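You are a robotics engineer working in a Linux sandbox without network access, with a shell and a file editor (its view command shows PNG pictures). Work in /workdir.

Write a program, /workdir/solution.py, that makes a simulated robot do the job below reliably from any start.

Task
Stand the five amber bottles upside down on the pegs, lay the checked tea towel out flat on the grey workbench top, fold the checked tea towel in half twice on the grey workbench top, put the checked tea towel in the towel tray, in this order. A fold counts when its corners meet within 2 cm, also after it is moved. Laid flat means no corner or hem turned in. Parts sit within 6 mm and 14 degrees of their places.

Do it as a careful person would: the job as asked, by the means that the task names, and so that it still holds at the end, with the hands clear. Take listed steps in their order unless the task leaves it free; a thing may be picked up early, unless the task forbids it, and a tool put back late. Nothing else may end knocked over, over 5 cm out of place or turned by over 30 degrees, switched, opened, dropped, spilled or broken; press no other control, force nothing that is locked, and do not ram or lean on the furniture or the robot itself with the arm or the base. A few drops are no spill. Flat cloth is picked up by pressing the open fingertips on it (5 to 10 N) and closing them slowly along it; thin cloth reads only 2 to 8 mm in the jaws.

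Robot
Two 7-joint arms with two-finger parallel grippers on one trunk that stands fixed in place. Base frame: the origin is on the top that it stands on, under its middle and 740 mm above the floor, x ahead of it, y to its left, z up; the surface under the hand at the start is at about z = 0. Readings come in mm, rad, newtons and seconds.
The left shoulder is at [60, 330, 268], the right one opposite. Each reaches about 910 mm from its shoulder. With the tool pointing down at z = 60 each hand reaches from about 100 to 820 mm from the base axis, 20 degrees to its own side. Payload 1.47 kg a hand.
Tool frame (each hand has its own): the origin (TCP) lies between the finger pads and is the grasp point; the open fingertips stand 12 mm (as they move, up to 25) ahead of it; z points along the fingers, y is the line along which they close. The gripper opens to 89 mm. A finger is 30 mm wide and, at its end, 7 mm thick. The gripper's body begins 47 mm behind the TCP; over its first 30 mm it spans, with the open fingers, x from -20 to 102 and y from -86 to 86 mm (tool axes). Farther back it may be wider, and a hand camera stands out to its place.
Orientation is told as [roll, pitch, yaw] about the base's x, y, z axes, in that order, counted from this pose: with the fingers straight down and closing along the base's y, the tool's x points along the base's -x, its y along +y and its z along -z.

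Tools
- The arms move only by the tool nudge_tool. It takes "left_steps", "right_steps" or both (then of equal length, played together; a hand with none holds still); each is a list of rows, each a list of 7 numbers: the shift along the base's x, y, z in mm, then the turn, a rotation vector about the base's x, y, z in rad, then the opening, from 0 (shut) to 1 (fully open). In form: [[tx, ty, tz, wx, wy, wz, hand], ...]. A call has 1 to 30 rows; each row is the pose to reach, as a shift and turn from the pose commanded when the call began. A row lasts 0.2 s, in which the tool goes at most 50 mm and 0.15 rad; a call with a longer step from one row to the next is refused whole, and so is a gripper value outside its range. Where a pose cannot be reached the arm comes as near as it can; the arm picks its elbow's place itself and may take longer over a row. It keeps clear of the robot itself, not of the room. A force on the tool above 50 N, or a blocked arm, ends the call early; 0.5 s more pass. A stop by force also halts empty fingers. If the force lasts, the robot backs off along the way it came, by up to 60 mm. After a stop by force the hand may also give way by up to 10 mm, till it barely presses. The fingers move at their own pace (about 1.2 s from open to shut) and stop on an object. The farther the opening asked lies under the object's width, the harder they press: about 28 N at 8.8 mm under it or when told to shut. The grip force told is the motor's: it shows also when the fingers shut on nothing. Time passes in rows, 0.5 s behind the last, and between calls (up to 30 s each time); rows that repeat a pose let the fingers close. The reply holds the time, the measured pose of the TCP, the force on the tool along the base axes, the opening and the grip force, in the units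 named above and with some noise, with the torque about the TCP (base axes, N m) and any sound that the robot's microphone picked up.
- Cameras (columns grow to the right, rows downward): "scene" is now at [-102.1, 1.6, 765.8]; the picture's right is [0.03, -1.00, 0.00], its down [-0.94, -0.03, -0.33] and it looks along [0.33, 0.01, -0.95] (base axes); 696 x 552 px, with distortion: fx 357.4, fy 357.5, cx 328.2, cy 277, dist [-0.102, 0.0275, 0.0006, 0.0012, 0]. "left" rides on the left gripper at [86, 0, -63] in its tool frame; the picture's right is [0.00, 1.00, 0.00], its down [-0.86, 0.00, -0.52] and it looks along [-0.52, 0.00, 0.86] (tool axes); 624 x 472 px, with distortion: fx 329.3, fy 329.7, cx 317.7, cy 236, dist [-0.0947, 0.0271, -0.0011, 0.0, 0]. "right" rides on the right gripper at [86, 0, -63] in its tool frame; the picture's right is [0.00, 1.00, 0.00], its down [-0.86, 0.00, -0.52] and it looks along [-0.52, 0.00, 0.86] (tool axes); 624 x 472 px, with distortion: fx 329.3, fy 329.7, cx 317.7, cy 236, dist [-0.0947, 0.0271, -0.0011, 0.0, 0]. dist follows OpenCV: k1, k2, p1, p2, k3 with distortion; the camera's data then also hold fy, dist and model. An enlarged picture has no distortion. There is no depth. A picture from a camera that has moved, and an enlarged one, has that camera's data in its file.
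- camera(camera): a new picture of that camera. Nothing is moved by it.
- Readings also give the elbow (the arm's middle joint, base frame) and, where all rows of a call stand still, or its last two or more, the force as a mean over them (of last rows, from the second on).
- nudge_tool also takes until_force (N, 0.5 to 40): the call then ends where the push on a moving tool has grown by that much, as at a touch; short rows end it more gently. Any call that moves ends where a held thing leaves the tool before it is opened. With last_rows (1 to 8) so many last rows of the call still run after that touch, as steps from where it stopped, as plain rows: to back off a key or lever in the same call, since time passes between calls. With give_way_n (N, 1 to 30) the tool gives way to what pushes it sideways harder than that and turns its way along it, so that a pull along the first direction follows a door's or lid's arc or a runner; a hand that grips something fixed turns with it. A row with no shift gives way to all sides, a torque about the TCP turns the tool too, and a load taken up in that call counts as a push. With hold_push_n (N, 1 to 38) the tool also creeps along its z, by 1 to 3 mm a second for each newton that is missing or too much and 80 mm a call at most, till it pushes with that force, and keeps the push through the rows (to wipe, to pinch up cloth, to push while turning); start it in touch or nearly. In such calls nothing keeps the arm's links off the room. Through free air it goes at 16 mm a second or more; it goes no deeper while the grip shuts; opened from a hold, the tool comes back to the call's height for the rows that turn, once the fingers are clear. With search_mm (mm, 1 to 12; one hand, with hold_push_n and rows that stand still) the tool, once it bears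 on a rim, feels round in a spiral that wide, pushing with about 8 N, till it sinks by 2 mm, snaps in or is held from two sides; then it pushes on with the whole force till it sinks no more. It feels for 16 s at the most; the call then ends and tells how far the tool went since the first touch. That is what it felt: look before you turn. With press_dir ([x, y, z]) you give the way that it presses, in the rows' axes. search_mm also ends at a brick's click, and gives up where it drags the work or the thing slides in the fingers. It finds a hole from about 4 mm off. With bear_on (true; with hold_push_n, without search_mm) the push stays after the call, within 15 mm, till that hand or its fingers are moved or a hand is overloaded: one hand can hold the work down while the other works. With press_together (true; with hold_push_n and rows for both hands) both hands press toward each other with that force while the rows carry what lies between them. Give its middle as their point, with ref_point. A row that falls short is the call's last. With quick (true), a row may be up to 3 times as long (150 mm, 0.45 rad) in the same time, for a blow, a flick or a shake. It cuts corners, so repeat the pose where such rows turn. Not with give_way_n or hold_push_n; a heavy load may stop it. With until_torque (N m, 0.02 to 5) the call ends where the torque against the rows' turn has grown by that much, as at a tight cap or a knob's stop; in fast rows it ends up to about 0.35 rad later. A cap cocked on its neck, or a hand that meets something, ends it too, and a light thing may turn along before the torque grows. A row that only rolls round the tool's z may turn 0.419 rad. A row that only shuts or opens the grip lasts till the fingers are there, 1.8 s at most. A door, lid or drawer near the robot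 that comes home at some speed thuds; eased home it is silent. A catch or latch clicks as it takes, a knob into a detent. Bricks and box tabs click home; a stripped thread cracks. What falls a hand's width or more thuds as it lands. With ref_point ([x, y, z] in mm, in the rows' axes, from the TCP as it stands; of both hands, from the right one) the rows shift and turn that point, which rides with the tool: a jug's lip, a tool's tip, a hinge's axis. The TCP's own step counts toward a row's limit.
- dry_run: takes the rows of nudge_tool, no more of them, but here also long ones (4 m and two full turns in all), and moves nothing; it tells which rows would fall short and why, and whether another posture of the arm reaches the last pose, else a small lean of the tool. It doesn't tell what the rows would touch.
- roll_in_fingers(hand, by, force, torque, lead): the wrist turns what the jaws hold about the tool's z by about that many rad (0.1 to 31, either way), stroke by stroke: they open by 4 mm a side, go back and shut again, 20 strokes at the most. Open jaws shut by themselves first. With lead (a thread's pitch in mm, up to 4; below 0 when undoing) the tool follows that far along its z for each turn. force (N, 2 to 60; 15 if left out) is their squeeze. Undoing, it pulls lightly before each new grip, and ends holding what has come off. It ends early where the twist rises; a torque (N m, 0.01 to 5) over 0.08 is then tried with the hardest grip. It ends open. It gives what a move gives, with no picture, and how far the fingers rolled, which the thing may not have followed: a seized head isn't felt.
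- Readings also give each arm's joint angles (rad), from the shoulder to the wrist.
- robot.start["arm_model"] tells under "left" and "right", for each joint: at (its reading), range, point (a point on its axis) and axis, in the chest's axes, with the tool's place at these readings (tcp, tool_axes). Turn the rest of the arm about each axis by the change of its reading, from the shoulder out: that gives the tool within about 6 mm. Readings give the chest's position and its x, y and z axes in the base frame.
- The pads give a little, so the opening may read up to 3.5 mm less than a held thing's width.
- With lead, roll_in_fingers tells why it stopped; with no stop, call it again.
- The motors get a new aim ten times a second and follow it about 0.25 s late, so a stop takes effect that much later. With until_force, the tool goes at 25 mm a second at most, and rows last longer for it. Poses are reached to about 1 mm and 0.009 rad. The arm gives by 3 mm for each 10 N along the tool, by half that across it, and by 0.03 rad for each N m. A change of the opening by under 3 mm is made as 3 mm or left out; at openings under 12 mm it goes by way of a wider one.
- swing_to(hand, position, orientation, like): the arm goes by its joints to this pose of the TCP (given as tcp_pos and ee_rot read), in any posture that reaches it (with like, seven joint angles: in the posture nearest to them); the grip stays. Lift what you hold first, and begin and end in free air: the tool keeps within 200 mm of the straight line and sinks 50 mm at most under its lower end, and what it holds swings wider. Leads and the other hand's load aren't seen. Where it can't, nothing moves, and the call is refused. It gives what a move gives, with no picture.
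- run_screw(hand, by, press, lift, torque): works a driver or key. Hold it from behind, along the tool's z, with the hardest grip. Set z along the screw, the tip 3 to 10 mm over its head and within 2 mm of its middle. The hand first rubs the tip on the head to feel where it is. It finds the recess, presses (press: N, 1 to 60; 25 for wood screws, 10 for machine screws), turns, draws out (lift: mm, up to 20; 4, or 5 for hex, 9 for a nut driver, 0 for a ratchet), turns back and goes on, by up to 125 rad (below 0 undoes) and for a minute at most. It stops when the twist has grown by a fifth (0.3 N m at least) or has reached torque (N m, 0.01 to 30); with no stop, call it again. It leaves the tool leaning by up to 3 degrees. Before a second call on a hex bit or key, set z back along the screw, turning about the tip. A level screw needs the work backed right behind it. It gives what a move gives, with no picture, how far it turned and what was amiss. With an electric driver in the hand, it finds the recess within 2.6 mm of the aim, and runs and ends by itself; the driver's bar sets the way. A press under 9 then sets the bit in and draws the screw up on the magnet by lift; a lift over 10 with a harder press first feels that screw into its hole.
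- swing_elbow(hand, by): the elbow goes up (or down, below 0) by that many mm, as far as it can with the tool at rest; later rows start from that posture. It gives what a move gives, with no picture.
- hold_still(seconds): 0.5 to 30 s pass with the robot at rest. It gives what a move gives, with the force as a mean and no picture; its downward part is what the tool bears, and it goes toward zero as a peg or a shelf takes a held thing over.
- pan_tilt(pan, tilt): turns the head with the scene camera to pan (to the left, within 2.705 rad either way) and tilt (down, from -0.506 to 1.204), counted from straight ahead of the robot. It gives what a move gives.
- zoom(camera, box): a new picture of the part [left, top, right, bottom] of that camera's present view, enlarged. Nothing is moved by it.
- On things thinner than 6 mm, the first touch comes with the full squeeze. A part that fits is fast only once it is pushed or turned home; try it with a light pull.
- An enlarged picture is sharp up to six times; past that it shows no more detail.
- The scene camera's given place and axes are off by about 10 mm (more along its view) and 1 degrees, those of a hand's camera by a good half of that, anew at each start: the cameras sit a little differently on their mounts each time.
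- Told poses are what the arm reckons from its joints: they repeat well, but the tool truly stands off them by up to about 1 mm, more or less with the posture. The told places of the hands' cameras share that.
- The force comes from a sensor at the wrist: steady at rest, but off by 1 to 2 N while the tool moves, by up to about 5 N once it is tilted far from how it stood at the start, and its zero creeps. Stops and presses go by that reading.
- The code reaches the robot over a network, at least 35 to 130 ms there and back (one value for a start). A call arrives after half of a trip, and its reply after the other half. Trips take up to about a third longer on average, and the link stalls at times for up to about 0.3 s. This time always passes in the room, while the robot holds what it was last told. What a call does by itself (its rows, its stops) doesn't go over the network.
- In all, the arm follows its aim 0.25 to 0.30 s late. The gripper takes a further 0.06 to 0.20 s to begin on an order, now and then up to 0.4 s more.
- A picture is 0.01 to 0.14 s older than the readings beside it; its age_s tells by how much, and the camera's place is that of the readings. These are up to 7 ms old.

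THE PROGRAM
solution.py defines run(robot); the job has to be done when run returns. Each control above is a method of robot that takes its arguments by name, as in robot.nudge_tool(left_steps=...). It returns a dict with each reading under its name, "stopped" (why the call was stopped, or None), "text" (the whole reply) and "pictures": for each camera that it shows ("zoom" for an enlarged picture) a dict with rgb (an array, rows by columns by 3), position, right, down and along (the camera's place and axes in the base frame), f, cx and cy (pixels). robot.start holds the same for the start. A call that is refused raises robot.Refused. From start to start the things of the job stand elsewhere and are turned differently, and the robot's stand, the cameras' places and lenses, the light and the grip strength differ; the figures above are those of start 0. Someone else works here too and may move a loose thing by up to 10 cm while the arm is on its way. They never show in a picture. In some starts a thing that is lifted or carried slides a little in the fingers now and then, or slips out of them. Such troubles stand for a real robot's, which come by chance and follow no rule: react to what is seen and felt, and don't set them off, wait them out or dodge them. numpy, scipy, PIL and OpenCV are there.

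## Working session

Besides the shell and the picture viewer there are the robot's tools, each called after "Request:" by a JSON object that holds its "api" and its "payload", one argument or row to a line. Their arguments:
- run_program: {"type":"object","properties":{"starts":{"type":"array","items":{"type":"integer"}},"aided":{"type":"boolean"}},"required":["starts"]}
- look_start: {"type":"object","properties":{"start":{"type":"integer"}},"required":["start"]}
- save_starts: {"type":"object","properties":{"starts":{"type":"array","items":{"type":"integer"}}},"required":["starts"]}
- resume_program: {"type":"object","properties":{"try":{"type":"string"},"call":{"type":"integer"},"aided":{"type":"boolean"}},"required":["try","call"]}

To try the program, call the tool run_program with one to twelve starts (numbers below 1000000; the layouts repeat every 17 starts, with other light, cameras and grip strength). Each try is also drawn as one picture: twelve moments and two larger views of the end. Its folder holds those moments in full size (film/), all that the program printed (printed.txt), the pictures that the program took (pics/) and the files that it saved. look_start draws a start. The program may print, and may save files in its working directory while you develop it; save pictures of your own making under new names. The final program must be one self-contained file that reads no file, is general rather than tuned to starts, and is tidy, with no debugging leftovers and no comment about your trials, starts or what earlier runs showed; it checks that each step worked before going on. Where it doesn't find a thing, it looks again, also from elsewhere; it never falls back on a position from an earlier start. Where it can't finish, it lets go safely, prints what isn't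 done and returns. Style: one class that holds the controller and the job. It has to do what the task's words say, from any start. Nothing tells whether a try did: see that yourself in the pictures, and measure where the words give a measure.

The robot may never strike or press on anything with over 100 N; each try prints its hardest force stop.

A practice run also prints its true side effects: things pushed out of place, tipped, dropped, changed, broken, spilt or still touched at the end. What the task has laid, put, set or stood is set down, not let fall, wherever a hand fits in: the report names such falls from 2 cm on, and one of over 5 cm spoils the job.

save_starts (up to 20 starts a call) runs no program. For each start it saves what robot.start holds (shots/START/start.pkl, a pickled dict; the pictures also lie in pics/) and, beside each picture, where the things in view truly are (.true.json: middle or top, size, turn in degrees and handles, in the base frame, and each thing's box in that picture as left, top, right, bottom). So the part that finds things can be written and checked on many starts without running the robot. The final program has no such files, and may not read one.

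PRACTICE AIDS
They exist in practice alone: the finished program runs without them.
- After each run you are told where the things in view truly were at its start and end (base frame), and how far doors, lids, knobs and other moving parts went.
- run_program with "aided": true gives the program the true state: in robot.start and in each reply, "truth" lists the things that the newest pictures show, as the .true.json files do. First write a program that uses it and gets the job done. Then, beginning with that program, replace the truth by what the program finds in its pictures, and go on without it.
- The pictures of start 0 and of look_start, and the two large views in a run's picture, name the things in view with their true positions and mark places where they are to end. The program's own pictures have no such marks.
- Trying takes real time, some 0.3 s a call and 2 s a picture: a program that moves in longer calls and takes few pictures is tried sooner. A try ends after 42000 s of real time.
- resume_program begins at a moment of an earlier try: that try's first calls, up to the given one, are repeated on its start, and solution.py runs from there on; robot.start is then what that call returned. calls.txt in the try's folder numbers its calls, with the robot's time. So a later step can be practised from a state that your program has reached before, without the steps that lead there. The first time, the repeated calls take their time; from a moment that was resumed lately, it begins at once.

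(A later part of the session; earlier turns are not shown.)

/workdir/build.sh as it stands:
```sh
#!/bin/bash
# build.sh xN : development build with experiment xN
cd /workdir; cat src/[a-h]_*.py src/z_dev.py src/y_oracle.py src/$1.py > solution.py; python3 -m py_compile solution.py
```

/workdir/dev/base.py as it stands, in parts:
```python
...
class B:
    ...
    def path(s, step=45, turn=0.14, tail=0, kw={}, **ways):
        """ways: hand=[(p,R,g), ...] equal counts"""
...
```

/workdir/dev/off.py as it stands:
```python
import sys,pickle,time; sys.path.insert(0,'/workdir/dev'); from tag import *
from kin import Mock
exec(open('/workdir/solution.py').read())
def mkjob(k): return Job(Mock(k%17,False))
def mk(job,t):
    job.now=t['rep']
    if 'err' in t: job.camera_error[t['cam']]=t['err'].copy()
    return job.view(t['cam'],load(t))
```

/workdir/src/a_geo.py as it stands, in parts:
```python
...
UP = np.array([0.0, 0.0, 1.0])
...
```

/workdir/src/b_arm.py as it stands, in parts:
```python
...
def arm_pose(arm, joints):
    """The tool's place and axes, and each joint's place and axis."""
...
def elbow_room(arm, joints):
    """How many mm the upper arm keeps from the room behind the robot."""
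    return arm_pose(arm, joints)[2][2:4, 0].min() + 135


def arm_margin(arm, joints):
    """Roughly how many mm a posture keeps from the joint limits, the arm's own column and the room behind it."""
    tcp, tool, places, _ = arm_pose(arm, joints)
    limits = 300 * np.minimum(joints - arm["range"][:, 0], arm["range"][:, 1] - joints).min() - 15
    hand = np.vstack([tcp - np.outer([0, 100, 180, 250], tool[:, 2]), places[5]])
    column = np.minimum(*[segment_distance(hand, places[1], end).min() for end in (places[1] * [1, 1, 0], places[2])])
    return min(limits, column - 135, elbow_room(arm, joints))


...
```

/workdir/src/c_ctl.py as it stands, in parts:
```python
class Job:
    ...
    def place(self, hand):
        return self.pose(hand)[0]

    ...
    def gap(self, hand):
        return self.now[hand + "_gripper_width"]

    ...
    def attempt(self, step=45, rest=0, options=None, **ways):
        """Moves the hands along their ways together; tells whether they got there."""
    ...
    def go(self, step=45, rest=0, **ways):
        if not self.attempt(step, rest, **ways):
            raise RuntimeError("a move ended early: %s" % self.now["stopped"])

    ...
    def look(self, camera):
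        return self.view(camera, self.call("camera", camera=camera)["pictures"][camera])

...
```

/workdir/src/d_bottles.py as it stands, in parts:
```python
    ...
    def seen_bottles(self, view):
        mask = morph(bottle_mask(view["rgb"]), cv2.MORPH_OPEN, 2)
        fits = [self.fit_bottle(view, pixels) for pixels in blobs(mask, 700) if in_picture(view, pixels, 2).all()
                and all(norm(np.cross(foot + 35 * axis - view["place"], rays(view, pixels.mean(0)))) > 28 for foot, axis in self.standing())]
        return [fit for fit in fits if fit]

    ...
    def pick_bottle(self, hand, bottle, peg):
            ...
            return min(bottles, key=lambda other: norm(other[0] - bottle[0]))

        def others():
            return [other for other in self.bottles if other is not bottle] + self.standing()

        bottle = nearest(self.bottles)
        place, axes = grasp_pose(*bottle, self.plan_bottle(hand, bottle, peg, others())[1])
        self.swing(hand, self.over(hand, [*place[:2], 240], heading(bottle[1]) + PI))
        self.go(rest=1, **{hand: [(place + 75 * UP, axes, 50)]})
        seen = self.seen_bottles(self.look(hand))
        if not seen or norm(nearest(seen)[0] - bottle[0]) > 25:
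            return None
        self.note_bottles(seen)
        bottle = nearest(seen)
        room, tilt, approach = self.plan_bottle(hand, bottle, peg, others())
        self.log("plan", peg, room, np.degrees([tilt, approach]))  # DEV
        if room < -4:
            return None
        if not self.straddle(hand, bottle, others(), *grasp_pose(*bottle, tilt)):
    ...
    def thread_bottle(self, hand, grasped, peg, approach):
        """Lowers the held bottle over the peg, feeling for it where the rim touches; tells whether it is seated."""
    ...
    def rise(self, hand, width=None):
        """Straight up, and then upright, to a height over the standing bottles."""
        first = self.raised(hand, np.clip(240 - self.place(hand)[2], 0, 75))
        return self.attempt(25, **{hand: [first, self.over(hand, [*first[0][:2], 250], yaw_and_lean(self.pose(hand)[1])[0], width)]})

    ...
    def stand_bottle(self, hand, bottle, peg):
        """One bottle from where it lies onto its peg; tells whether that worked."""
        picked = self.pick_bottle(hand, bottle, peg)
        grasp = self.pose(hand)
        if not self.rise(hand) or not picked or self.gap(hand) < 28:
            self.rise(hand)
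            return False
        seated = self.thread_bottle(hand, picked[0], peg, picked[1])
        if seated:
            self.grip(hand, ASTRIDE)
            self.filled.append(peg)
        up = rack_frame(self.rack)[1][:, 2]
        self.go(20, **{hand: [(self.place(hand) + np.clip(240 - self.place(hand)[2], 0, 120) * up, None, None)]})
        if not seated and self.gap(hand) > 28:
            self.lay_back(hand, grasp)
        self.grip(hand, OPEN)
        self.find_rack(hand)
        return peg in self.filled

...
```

```bash
cd /workdir && grep "^#" runs/022_start4/log.txt | sed -n 17,73p | cut -c1-200
```

```text
#17 experiment zoom t=19.5 r1  
#18 experiment zoom t=19.5 r1  
#19 stand_bottles swing t=22.4 r6  l[439.9, 329.7, 319.4][0.0, 0.0, 3.138] F[-0.2, -0.1, -0.4] w88.8 q[0.03, -0.34, -0.02, 2.12, -0.01, 1.36, 0.0]
#20 stand_bottles swing t=24.4 r5  r[479.7, -390.3, 300.0][-0.001, 0.0, 3.14] F[0.3, 0.5, 0.2] w88.8 q[-0.12, -0.18, -0.02, 2.03, -0.0, 1.3, -0.14]
#21 find_rack camer t=24.4 r1  
#22 survey_rack swing t=26.6 r5  r[255.2, -174.7, 254.5][0.127, -0.215, 2.601] F[0.8, 0.5, 0.1] w88.8 q[0.52, -0.61, 0.02, 2.48, 0.14, 1.48, 1.03]
#23 survey_rack nudge t=27.6 r2  r[255.7, -175.0, 255.8][0.127, -0.216, 2.592] F[0.5, 0.1, 0.1] w88.8 q[0.52, -0.61, 0.02, 2.48, 0.14, 1.49, 1.04]
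#24 survey_rack camer t=27.6 r1  
#25 survey_rack nudge t=30.3 r6  r[256.5, -174.8, 254.5][-0.157, -0.194, -2.451] F[0.3, -0.1, -0.1] w88.8 q[0.79, -0.62, -0.2, 2.48, 0.03, 1.47, -0.04]
#26 survey_rack camer t=30.3 r2  
#27 survey_rack nudge t=33.1 r7  r[256.0, -175.2, 254.9][-0.235, 0.071, -1.283] F[0.6, 0.1, 0.4] w88.8 q[1.07, -0.68, -0.42, 2.48, -0.09, 1.48, -1.09]
#28 survey_rack camer t=33.1 r1  
#29 find_bottles camer t=33.1 r6  
#30 find_bottles nudge t=38.5 r11  r[378.1, -253.9, 250.8][-0.003, 0.0, 3.14] F[0.1, 0.3, 0.1] w88.8 q[0.53, -0.52, -0.26, 2.45, -0.13, 1.21, 0.36]
#31 find_bottles camer t=38.5 r1  
#32 pick_bottle swing t=42.5 r11  r[344.3, -370.4, 239.9][0.01, -0.063, 2.978] F[0.3, 0.1, -0.2] w88.8 q[0.15, -0.61, -0.24, 2.53, -0.15, 1.28, 0.17]
#33 pick_bottle nudge t=43.9 r5  r[344.9, -369.0, 119.5][0.0, 0.244, 2.976] F[0.3, -0.6, 0.2] w50.0 q[0.04, -0.68, -0.25, 3.03, -0.3, 0.55, 0.23]
#34 pick_bottle camer t=43.9 r1  
#35 straddle nudge t=45.7 r5  r[344.8, -370.2, 88.9][0.0, 0.246, 2.984] F[0.1, -0.2, -0.1] w42.0 q[0.02, -0.55, -0.26, 3.06, -0.33, 0.38, 0.23]
#36 straddle nudge t=48.5 r9  r[344.9, -369.9, 44.0][0.0, 0.246, 2.984] F[-0.1, -0.2, 0.1] w42.0 q[-0.04, -0.27, -0.22, 3.08, -0.39, 0.09, 0.27]
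#37 pick_bottle nudge t=49.7 r7  r[345.2, -370.0, 44.3][0.0, 0.246, 2.984] F[0.0, 0.0, 0.0] w35.7 q[-0.04, -0.27, -0.22, 3.08, -0.39, 0.09, 0.27]
#38 rise nudge t=52.3 r12  r[345.0, -369.6, 250.4][0.01, -0.061, 2.986] F[0.7, 0.5, -0.6] w35.7 q[0.16, -0.62, -0.23, 2.5, -0.14, 1.31, 0.16]
#39 thread_bottle nudge t=56.9 r20  r[230.0, -67.0, 244.1][0.012, -1.323, -2.058] F[0.3, 1.6, -0.6] w35.7 q[0.7, 0.6, 0.44, 1.55, -0.12, 2.37, 0.14]
#40 thread_bottle camer t=56.9 r2  
#41 thread_bottle nudge t=61.1 r18  r[229.0, -68.0, 177.9][0.009, -1.304, -2.054] F[0.3, 1.8, 0.0] w35.7 q[0.7, 0.68, 0.42, 1.62, -0.15, 2.21, 0.15]
#42 thread_bottle camer t=61.1 r1  
#43 lower nudge t=62.5 r6  r[230.2, -63.1, 174.1][0.079, -1.328, -2.121] F[0.1, 1.9, -0.4] w35.7 q[0.72, 0.72, 0.41, 1.58, -0.15, 2.23, 0.17]
#44 lower nudge t=64.8 r14  r[229.7, -64.9, 153.7][0.077, -1.328, -2.121] F[-0.2, 1.6, -0.5] w35.7 q[0.72, 0.75, 0.41, 1.6, -0.16, 2.19, 0.18]
#45 lower nudge t=66.9 r19  r[229.9, -64.2, 119.4][0.091, -1.339, -2.124] F[-0.4, -0.9, 0.0] w35.7 q[0.74, 0.82, 0.39, 1.59, -0.18, 2.14, 0.18]
#46 lower nudge t=68.3 r14  r[229.6, -64.3, 113.5][0.106, -1.333, -2.149] F[-0.7, -2.5, 1.1] w35.7 q[0.74, 0.83, 0.39, 1.59, -0.18, 2.12, 0.19]
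#47 stand_bottle nudge t=69.9 r16  r[229.6, -64.2, 113.3][0.108, -1.334, -2.15] F[0.0, 2.0, 0.2] w41.6 q[0.74, 0.83, 0.39, 1.59, -0.18, 2.12, 0.19]
#48 stand_bottle nudge t=71.9 r10  r[229.9, -63.2, 234.1][0.071, -1.321, -2.116] F[-0.2, 2.4, -0.3] w41.6 q[0.72, 0.62, 0.43, 1.54, -0.13, 2.35, 0.16]
#49 stand_bottle nudge t=73.5 r4  r[229.9, -63.1, 233.7][0.073, -1.323, -2.116] F[-0.1, 2.2, -0.3] w88.4 q[0.72, 0.62, 0.43, 1.54, -0.13, 2.35, 0.16]
#50 survey_rack swing t=75.6 r7  r[256.1, -188.0, 254.9][0.159, -0.241, 2.546] F[0.6, 0.7, 0.1] w88.4 q[0.49, -0.6, 0.0, 2.48, 0.13, 1.52, 1.04]
#51 survey_rack nudge t=76.6 r3  r[257.5, -187.9, 255.2][0.161, -0.241, 2.548] F[0.4, 0.7, 0.3] w88.4 q[0.49, -0.59, 0.0, 2.47, 0.13, 1.52, 1.04]
#52 survey_rack camer t=76.6 r1  
#53 survey_rack nudge t=79.3 r7  r[256.2, -188.4, 254.5][-0.176, -0.232, -2.489] F[0.6, 0.4, 0.2] w88.4 q[0.77, -0.62, -0.22, 2.48, 0.04, 1.51, -0.04]
#54 survey_rack camer t=79.3 r2  
#55 survey_rack nudge t=82.1 r7  r[256.1, -188.3, 255.8][-0.279, 0.074, -1.33] F[0.4, 0.3, 0.5] w88.4 q[1.05, -0.68, -0.44, 2.48, -0.08, 1.52, -1.08]
#56 survey_rack camer t=82.1 r1  
#57 pick_bottle swing t=84.7 r8  r[352.1, -315.8, 239.5][0.006, -0.035, 2.981] F[0.5, 0.5, 0.6] w88.4 q[-0.25, -0.62, 0.25, 2.54, 0.15, 1.25, 0.06]
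#58 pick_bottle nudge t=86.2 r5  r[352.5, -316.3, 120.2][0.002, 0.307, 2.99] F[0.3, -0.4, 0.2] w50.4 q[-0.14, -0.7, 0.34, 3.06, 0.27, 0.48, 0.08]
#59 pick_bottle camer t=86.2 r1  
#60 straddle nudge t=87.8 r4  r[351.7, -317.9, 89.8][-0.002, 0.319, 2.988] F[-0.3, 0.0, 0.1] w42.4 q[-0.14, -0.56, 0.35, 3.11, 0.29, 0.28, 0.07]
#61 straddle nudge t=90.6 r8  r[351.5, -318.8, 44.9][0.0, 0.314, 2.981] F[0.1, -0.1, 0.4] w42.4 q[-0.2, -0.27, 0.42, 3.11, 0.27, -0.02, 0.1]
#62 pick_bottle nudge t=91.8 r6  r[351.6, -318.6, 45.1][0.0, 0.314, 2.981] F[-0.1, 0.3, 0.4] w35.9 q[-0.2, -0.27, 0.41, 3.11, 0.27, -0.02, 0.1]
#63 rise nudge t=93.2 r6  r[350.8, -318.7, 119.7][-0.002, 0.314, 2.981] F[-0.3, 0.1, -0.1] w35.9 q[-0.14, -0.72, 0.32, 3.07, 0.27, 0.47, 0.08]
#64 rise swing t=94.4 r4  r[351.5, -318.3, 120.8][0.0, 0.314, 2.983] F[0.1, -0.3, -0.2] w35.9 q[-0.32, -0.76, 0.58, 3.05, 0.59, 0.53, -0.13]
#65 rise swing t=95.2 r3  r[351.4, -318.3, 120.5][0.0, 0.314, 2.981] F[0.0, -0.3, -0.5] w35.9 q[-0.32, -0.76, 0.58, 3.05, 0.59, 0.53, -0.13]
#66 stand_bottles nudge t=96.8 r4  r[351.3, -318.3, 120.6][0.0, 0.312, 2.983] F[0.1, 0.0, 0.2] w88.8 q[-0.32, -0.76, 0.58, 3.05, 0.59, 0.53, -0.13]
#67 find_bottles camer t=96.8 r2  
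#68 find_bottles nudge t=98.5 r4  r[377.9, -225.7, 249.7][0.002, 0.004, 3.14] F[0.1, -0.3, 0.0] w88.8 q[-0.42, -0.6, 0.61, 2.42, 0.35, 1.25, -0.0]
#69 find_bottles camer t=98.5 r1  
#70 pick_bottle swing t=101.6 r7  r[350.1, -315.7, 239.9][0.005, -0.042, 2.976] F[0.4, 0.4, 0.0] w88.8 q[-0.25, -0.62, 0.24, 2.53, 0.15, 1.26, 0.07]
#71 pick_bottle swing t=102.4 r2  r[350.3, -315.6, 239.9][0.005, -0.042, 2.978] F[0.4, 0.2, 0.0] w88.8 q[-0.25, -0.62, 0.25, 2.53, 0.15, 1.26, 0.07]
#72 pick_bottle nudge t=103.7 r4  r[350.3, -315.8, 200.1][0.003, 0.075, 2.976] F[0.5, -0.1, 0.2] w50.0 q[-0.22, -0.7, 0.26, 2.72, 0.18, 1.03, 0.07]
#73 pick_bottle swing t=104.7 r2  r[350.3, -315.7, 200.1][0.003, 0.075, 2.977] F[-0.2, 0.0, 0.3] w50.0 q[-0.4, -0.74, 0.43, 2.72, 0.31, 1.06, -0.05]
```

```bash
cd /workdir && ls runs | sed 's/_.*//' | uniq | tr '\n' ' '; grep -l "blocked\|force" runs/*/log.txt | head -50 | tr '\n' ' '; grep -h -i "blocked" runs/*/log.txt | cut -c1-330 | head -20; cat dev/kin.py
```

```text
002 003 004 005 006 007 008 009 010 011 012 013 014 015 016 017 018 019 020 021 022 runs/005_start13/log.txt runs/005_start5/log.txt runs/005_start9/log.txt runs/007_start12/log.txt runs/007_start13/log.txt runs/007_start15/log.txt runs/007_start2/log.txt runs/007_start3/log.txt runs/007_start5/log.txt runs/007_start7/log.txt runs/007_start9/log.txt runs/009_start13/log.txt runs/009_start2/log.txt runs/009_start3/log.txt runs/009_start5/log.txt runs/009_start7/log.txt runs/009_start9/log.txt runs/010_start0/log.txt runs/010_start10/log.txt runs/010_start12/log.txt runs/010_start13/log.txt runs/010_start15/log.txt runs/010_start16/log.txt runs/010_start2/log.txt runs/010_start3/log.txt runs/010_start4/log.txt runs/010_start5/log.txt runs/010_start7/log.txt runs/010_start9/log.txt runs/011_start0/log.txt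 runs/011_start10/log.txt runs/011_start12/log.txt runs/011_start13/log.txt runs/011_start15/log.txt runs/011_start16/log.txt runs/011_start2/log.txt runs/011_start3/log.txt runs/011_start4/log.txt runs/011_start5/log.txt runs/011_start7/log.txt runs/011_start9/log.txt runs/012_start0/log.txt runs/012_start1/log.txt runs/012_start11/log.txt runs/012_start12/log.txt runs/012_start13/log.txt runs/012_start14/log.txt runs/012_start2/log.txt runs/012_start3/log.txt runs/012_start5/log.txt #5 12 rows t=17.2 real 21 stopped in row 5 (left hand): the arm was blocked (upper arm on something outsid {'l': ([268.0, 321.6, 281.5], [0.001, 0.038, 1.304], [-0.3, -18.0, -0.4], 4.0), 'r': ([268.4, -74.1, 289.4], [0.071, 0.017, -0.476], [0.4, 17.8, 0.0], 4.0)}
#5 12 rows t=17.8 real 19 stopped in row 5 (left hand): the arm was blocked (upper arm on something outsid {'l': ([267.3, 325.4, 281.7], [0.001, 0.021, 1.304], [-0.4, -9.2, -0.2], 4.5), 'r': ([267.5, -78.7, 285.0], [0.028, 0.007, -0.477], [0.2, 9.1, 0.5], 3.2)}
#5 12 rows t=16.1 real 28 stopped in row 5 (left hand): the arm was blocked (upper arm on something outsid {'l': ([267.9, 324.1, 282.0], [-0.002, 0.033, 1.302], [-0.2, -13.9, -0.7], 5.9), 'r': ([268.4, -77.6, 286.8], [0.047, 0.016, -0.475], [-0.4, 14.9, -0.3], 5.6)}
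#29 6 rows t=80.3 real 24 stopped in row 4 (left hand): the arm was blocked (arm near the robot's body); the commanded pose is now the measured one {'l': ([139.2, 218.2, 34.1], [0.293, 0.55, 0.529], [0.8, -0.2, 0.3], 56.3, [33.9, 315.1, 564.2], [0.183, -0.243, 0.377, 2.974, 0.463, 1.004, -2.541]), 'r': ([138.6, -107.3, 34.4], [-
#27 6 rows t=67.5 real 20 stopped in row 4 (left hand): the arm was blocked (arm near the robot's body); the commanded pose is now the measured one {'l': ([137.4, 218.3, 33.9], [0.299, 0.543, 0.532], [-0.6, 0.0, -0.2], 56.0, [37.1, 325.8, 565.1], [0.339, -0.241, 0.218, 2.981, 0.419, 0.988, -2.496]), 'r': ([138.9, -108.0, 34.0], 
#19 thread_bottle nudge t=35.7 r8 stopped in row 3 (right hand): the arm was blocked (upper arm on something outside); the commanded pose is now the measured one r[380.7, -362.9, 241.0][0.108, 0.452, -3.1] F[-0.4, 0.0, -0.9] w36.0 q[-0.14, -0.92, 0.07, 2.88, 0.01, 0.72, -0.11]
RuntimeError: a move ended early: stopped in row 3 (right hand): the arm was blocked (upper arm on something outside); the commanded pose is now the measured one
#66 pick_bottle nudge t=110.9 r17 stopped in row 6 (right hand): the arm was blocked (upper arm on something outside); the commanded pose is now the measured one r[350.2, -468.3, 211.7][-0.056, 0.372, -2.805] F[0.2, -0.3, -0.3] w49.9 q[0.28, -0.96, -0.85, 2.72, -0.47, 0.96, -0.5]
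RuntimeError: a move ended early: stopped in row 6 (right hand): the arm was blocked (upper arm on something outside); the commanded pose is now the measured one
#2 13 rows t=95.9 real 12 stopped in row 12 (left hand): the arm was blocked (upper arm on something outside); the commanded pose is now the measured one {'l': ([210.3, 116.9, 147.3], [0.014, -0.084, 2.861], [-0.1, -0.4, 0.0], 88.8, [-128.0, 316.9, 498.8], [0.126, -0.805, 0.759, 2.77, 0.62, 1.178, 0.117])}
#7 19 rows t=110.2 real 15 stopped in row 18 (left hand): the arm was blocked (upper arm on something outside); the commanded pose is now the measured one {'l': ([147.3, 91.4, 105.9], [0.015, -0.086, 2.93], [-0.2, -0.3, 0.0], 88.8, [-120.9, 358.1, 502.9], [0.374, -0.766, 0.853, 2.866, 0.747, 1.038, 0.386])}
import numpy as np, pickle
from scipy.spatial.transform import Rotation as Rot
class Arm:
    def __init__(s, m, chest):
        s.at = np.array(m['at']); s.lim = np.array(m['range']); s.pt = np.array(m['point']) + chest; s.ax = np.array(m['axis'])
        s.ax /= np.linalg.norm(s.ax, axis=1)[:, None]
        s.tcp = np.array(m['tcp']) + chest; s.R = Rot.from_matrix(np.array(m['tool_axes']).T).as_matrix()
    def fk(s, q):
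        R = np.eye(3); t = np.zeros(3); P = []; A = []
        for p, a, d in zip(s.pt, s.ax, q - s.at):
            P.append(R @ p + t); A.append(R @ a)
            K = np.array([[0, -a[2], a[1]], [a[2], 0, -a[0]], [-a[1], a[0], 0]]); M = np.eye(3) + np.sin(d) * K + (1 - np.cos(d)) * K @ K
            t = R @ (p - M @ p) + t; R = R @ M
        return R @ s.tcp + t, R @ s.R, np.array(P), np.array(A)
    def ik(s, q, p, R, W=np.ones(7)):
        q = np.array(q, float)
        for i in range(60):
            t, M, P, A = s.fk(q)
            e = np.r_[(p - t) / 300, Rot.from_matrix(R @ M.T).as_rotvec()]
            if np.abs(e).max() < 1e-3: break
            J = np.vstack([np.cross(A, t - P).T / 300, A.T]) * W
            free = np.ones(7)
            for _ in range(2):
                Jf = J * free
                d = W * free * (Jf.T @ np.linalg.solve(Jf @ Jf.T + 1e-3 * np.eye(6), e))
                hit = ((q + d < s.lim[:, 0] + .02) & (d < 0)) | ((q + d > s.lim[:, 1] - .02) & (d > 0))
                if not hit.any(): break
                free[hit] = 0
            q = np.clip(q + d * min(1, 0.1 / np.abs(d).max()), s.lim[:, 0], s.lim[:, 1])
        return q, np.linalg.norm(e[:3]) * 300, np.linalg.norm(e[3:])
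def seg_dist(a, b, c, d):
    t = np.linspace(0, 1, 9)[:, None]
    return np.linalg.norm((a + (b - a) * t)[:, None] - (c + (d - c) * t)[None], axis=2).min()
def caps(arm, q):
    t, R, P, A = arm.fk(q); z = R[:, 2]; x = R[:, 0]; y = R[:, 1]
    return [('fing', t + 15 * z, t - 40 * z, 30), ('link', t - 55 * z - 45 * y, t - 55 * z + 45 * y, 25), ('body', t - 85 * z, t - 240 * z, 52), ('cam', t + 86 * x - 63 * z, t + 40 * x - 130 * z, 22), ('wrist', t - 247 * z, P[5], 60), ('fore', P[5], P[3], 60), ('upper', P[3], P[1], 60), ('base', P[1] * [1, 1, 0], P[1], 60)]
class Mock:
    """kinematics only"""
    class Refused(Exception): pass
    def __init__(s, k, verbose=True):
        s.start = pickle.load(open(f'/workdir/shots/{k}/start.pkl', 'rb')); s.v = verbose
        import json; s.truth = json.load(open(f'/workdir/shots/{k}/pics/000_scene.true.json'))['things']; s.start['truth'] = s.truth
        s.arm = {h: Arm(s.start['arm_model'][h], np.array(s.start['chest position'])) for h in ('left', 'right')}
        s.q = {h: np.array(s.start[h + '_joint angles']) for h in s.arm}; s.w = {h: 88.8 for h in s.arm}; s.t = 0; s.n = 0
    def rep(s, **k):
        r = dict(stopped=None, text='', time=s.t, pictures={}, truth=s.truth)
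        for h in s.arm:
            t, R, P, A = s.arm[h].fk(s.q[h])
            r.update({h + '_tcp_pos': t.round(1).tolist(), h + '_ee_rot': Rot.from_matrix(R @ np.diag([-1., 1, -1])).as_euler('xyz').round(3).tolist(), h + '_ft_force': [0, 0, 0], h + '_gripper_width': s.w[h], h + '_elbow': P[3].round().tolist(), h + '_joint angles': s.q[h].round(3).tolist()})
        r.update(k); return r
    def nudge_tool(s, left_steps=None, right_steps=None, **kw):
        s.n += 1; rows = {h: r for h, r in (('left', left_steps), ('right', right_steps)) if r}; org = {h: s.arm[h].fk(s.q[h])[:2] for h in rows}
        notes = {}; gap = (1e9,); eb = 1e9
        for i in range(len(next(iter(rows.values())))):
            for h in rows:
                r = np.array(rows[h][i]); pr = np.array(rows[h][i - 1]) if i else np.zeros(7)
                if np.linalg.norm(r[:3] - pr[:3]) > (150 if kw.get('quick') else 50) or (Rot.from_rotvec(r[3:6]) * Rot.from_rotvec(pr[3:6]).inv()).magnitude() > 0.15: notes['STEP'] = i
                q0 = s.q[h]; s.q[h], ep, er = s.arm[h].ik(s.q[h], org[h][0] + r[:3], Rot.from_rotvec(r[3:6]).as_matrix() @ org[h][1]); s.w[h] = max(3, r[6] * 88.8)
                if ep > 2 or er > .02: notes.setdefault('SHORT ' + h, (i, round(ep), round(er, 2)))
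                if np.abs(s.q[h] - q0).max() > 0.45: notes.setdefault('FAST ' + h, i)
                if (np.minimum(s.q[h] - s.arm[h].lim[:, 0], s.arm[h].lim[:, 1] - s.q[h]) < 0.05).any(): notes.setdefault('LIMIT ' + h, (i, int(np.argmin(np.minimum(s.q[h] - s.arm[h].lim[:, 0], s.arm[h].lim[:, 1] - s.q[h]))) + 1))
                eb = min(eb, s.arm[h].fk(s.q[h])[2][3][0])
            gap = min(gap, min((round(seg_dist(a[1], a[2], b[1], b[2]) - a[3] - b[3]), a[0], b[0]) for a in caps(s.arm['left'], s.q['left']) for b in caps(s.arm['right'], s.q['right'])))
            s.t += 0.2
        s.t += 0.6; r = s.rep()
        if gap[0] < 25: notes['GAP'] = gap
        if eb < -100: notes['ELBOW'] = round(eb)
        if s.v or notes: print(s.n, notes, *[h[0] + str(np.round(r[h + '_tcp_pos']).astype(int).tolist()) + (str(np.round(r[h + '_joint angles'], 2).tolist()) if s.v else '') for h in rows])
        return r
    def camera(s, camera): s.n += 1; return s.rep(pictures={camera: s.start['pictures'][camera]})
    def zoom(s, camera, box): s.n += 1; return s.rep(pictures={'zoom': s.start['pictures'][camera]})
    def hold_still(s, seconds): s.n += 1; return s.rep()
    def pan_tilt(s, **k): s.n += 1; return s.rep()
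    def swing_to(s, hand, position, orientation, like):
        s.n += 1; R = Rot.from_euler('xyz', orientation).as_matrix() @ np.diag([-1., 1, -1])
        s.q[hand], ep, er = s.arm[hand].ik(like, np.array(position), R); s.t += 3
        if s.v or ep > 2: print(s.n, 'swing', hand, round(ep), np.round(like, 2), s.q[hand].round(2))
        return s.rep()
```

```bash
cd /workdir && python3 - <<'E'
import re
p='src/b_arm.py'
import glob
for p in ['src/a_geo.py','src/b_arm.py']:
    s=open(p).read()
    old='''    return arm_pose(arm, joints)[2][2:4, 0].min() + 135
'''
    if old in s:
        s=s.replace(old,'''    places, ways = arm_pose(arm, joints)[2:]
    return min(places[2, 0], places[3, 0] - 70 * abs(ways[3, 0])) + 157
''')
        s=s.replace("return min(limits, column - 135, elbow_room(arm, joints))","return min(limits, column - 135, elbow_room(arm, joints) - 20)")
        open(p,'w').write(s); print(p)
p='src/d_bottles.py'; s=open(p).read()
s=s.replace('''        if not self.rise(hand) or not picked or self.gap(hand) < 28:
            self.rise(hand)
            return False
        seated = self.thread_bottle(hand, picked[0], peg, picked[1])
''','''        risen = self.rise(hand)
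        if not picked or self.gap(hand) < 28:
            return False
        seated = risen and self.thread_bottle(hand, picked[0], peg, picked[1])
''')
s=s.replace('''        self.go(20, **{hand: [(self.place(hand) + np.clip(240''','''        self.attempt(20, **{hand: [(self.place(hand) + np.clip(240''')
s=s.replace('''        self.go(rest=1, **{hand: [(place + 75 * UP, axes, 50)]})
        seen = self.seen_bottles(self.look(hand))
''','''        seen = self.attempt(rest=1, **{hand: [(place + 75 * UP, axes, 50)]}) and self.seen_bottles(self.look(hand))
''')
open(p,'w').write(s)
E
./build.sh x1; python3 - <<'E'
import sys; sys.path.insert(0,'/workdir/dev')
exec(open('/workdir/dev/off.py').read())
j=mkjob(4)
for h,q in [('right',[-0.14,-0.92,0.07,2.88,0.01,0.72,-0.11]),('right',[0.28,-0.96,-0.85,2.72,-0.47,0.96,-0.5]),('left',[0.126,-0.805,0.759,2.77,0.62,1.178,0.117]),('left',[0.374,-0.766,0.853,2.866,0.747,1.038,0.386]),('right',[-0.32,-0.76,0.58,3.05,0.59,0.53,-0.13]),('right',[-0.14,-0.78,0.32,3.05,0.3,0.53,-0.13])]:
    print(elbow_room(j.arms[h],np.array(q)))
E
```

```text
src/b_arm.py
-13.984470330083013
-13.824396268830583
-10.515971995181303
-15.673200860453619
25.246528985651196
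12.808161033642136
```

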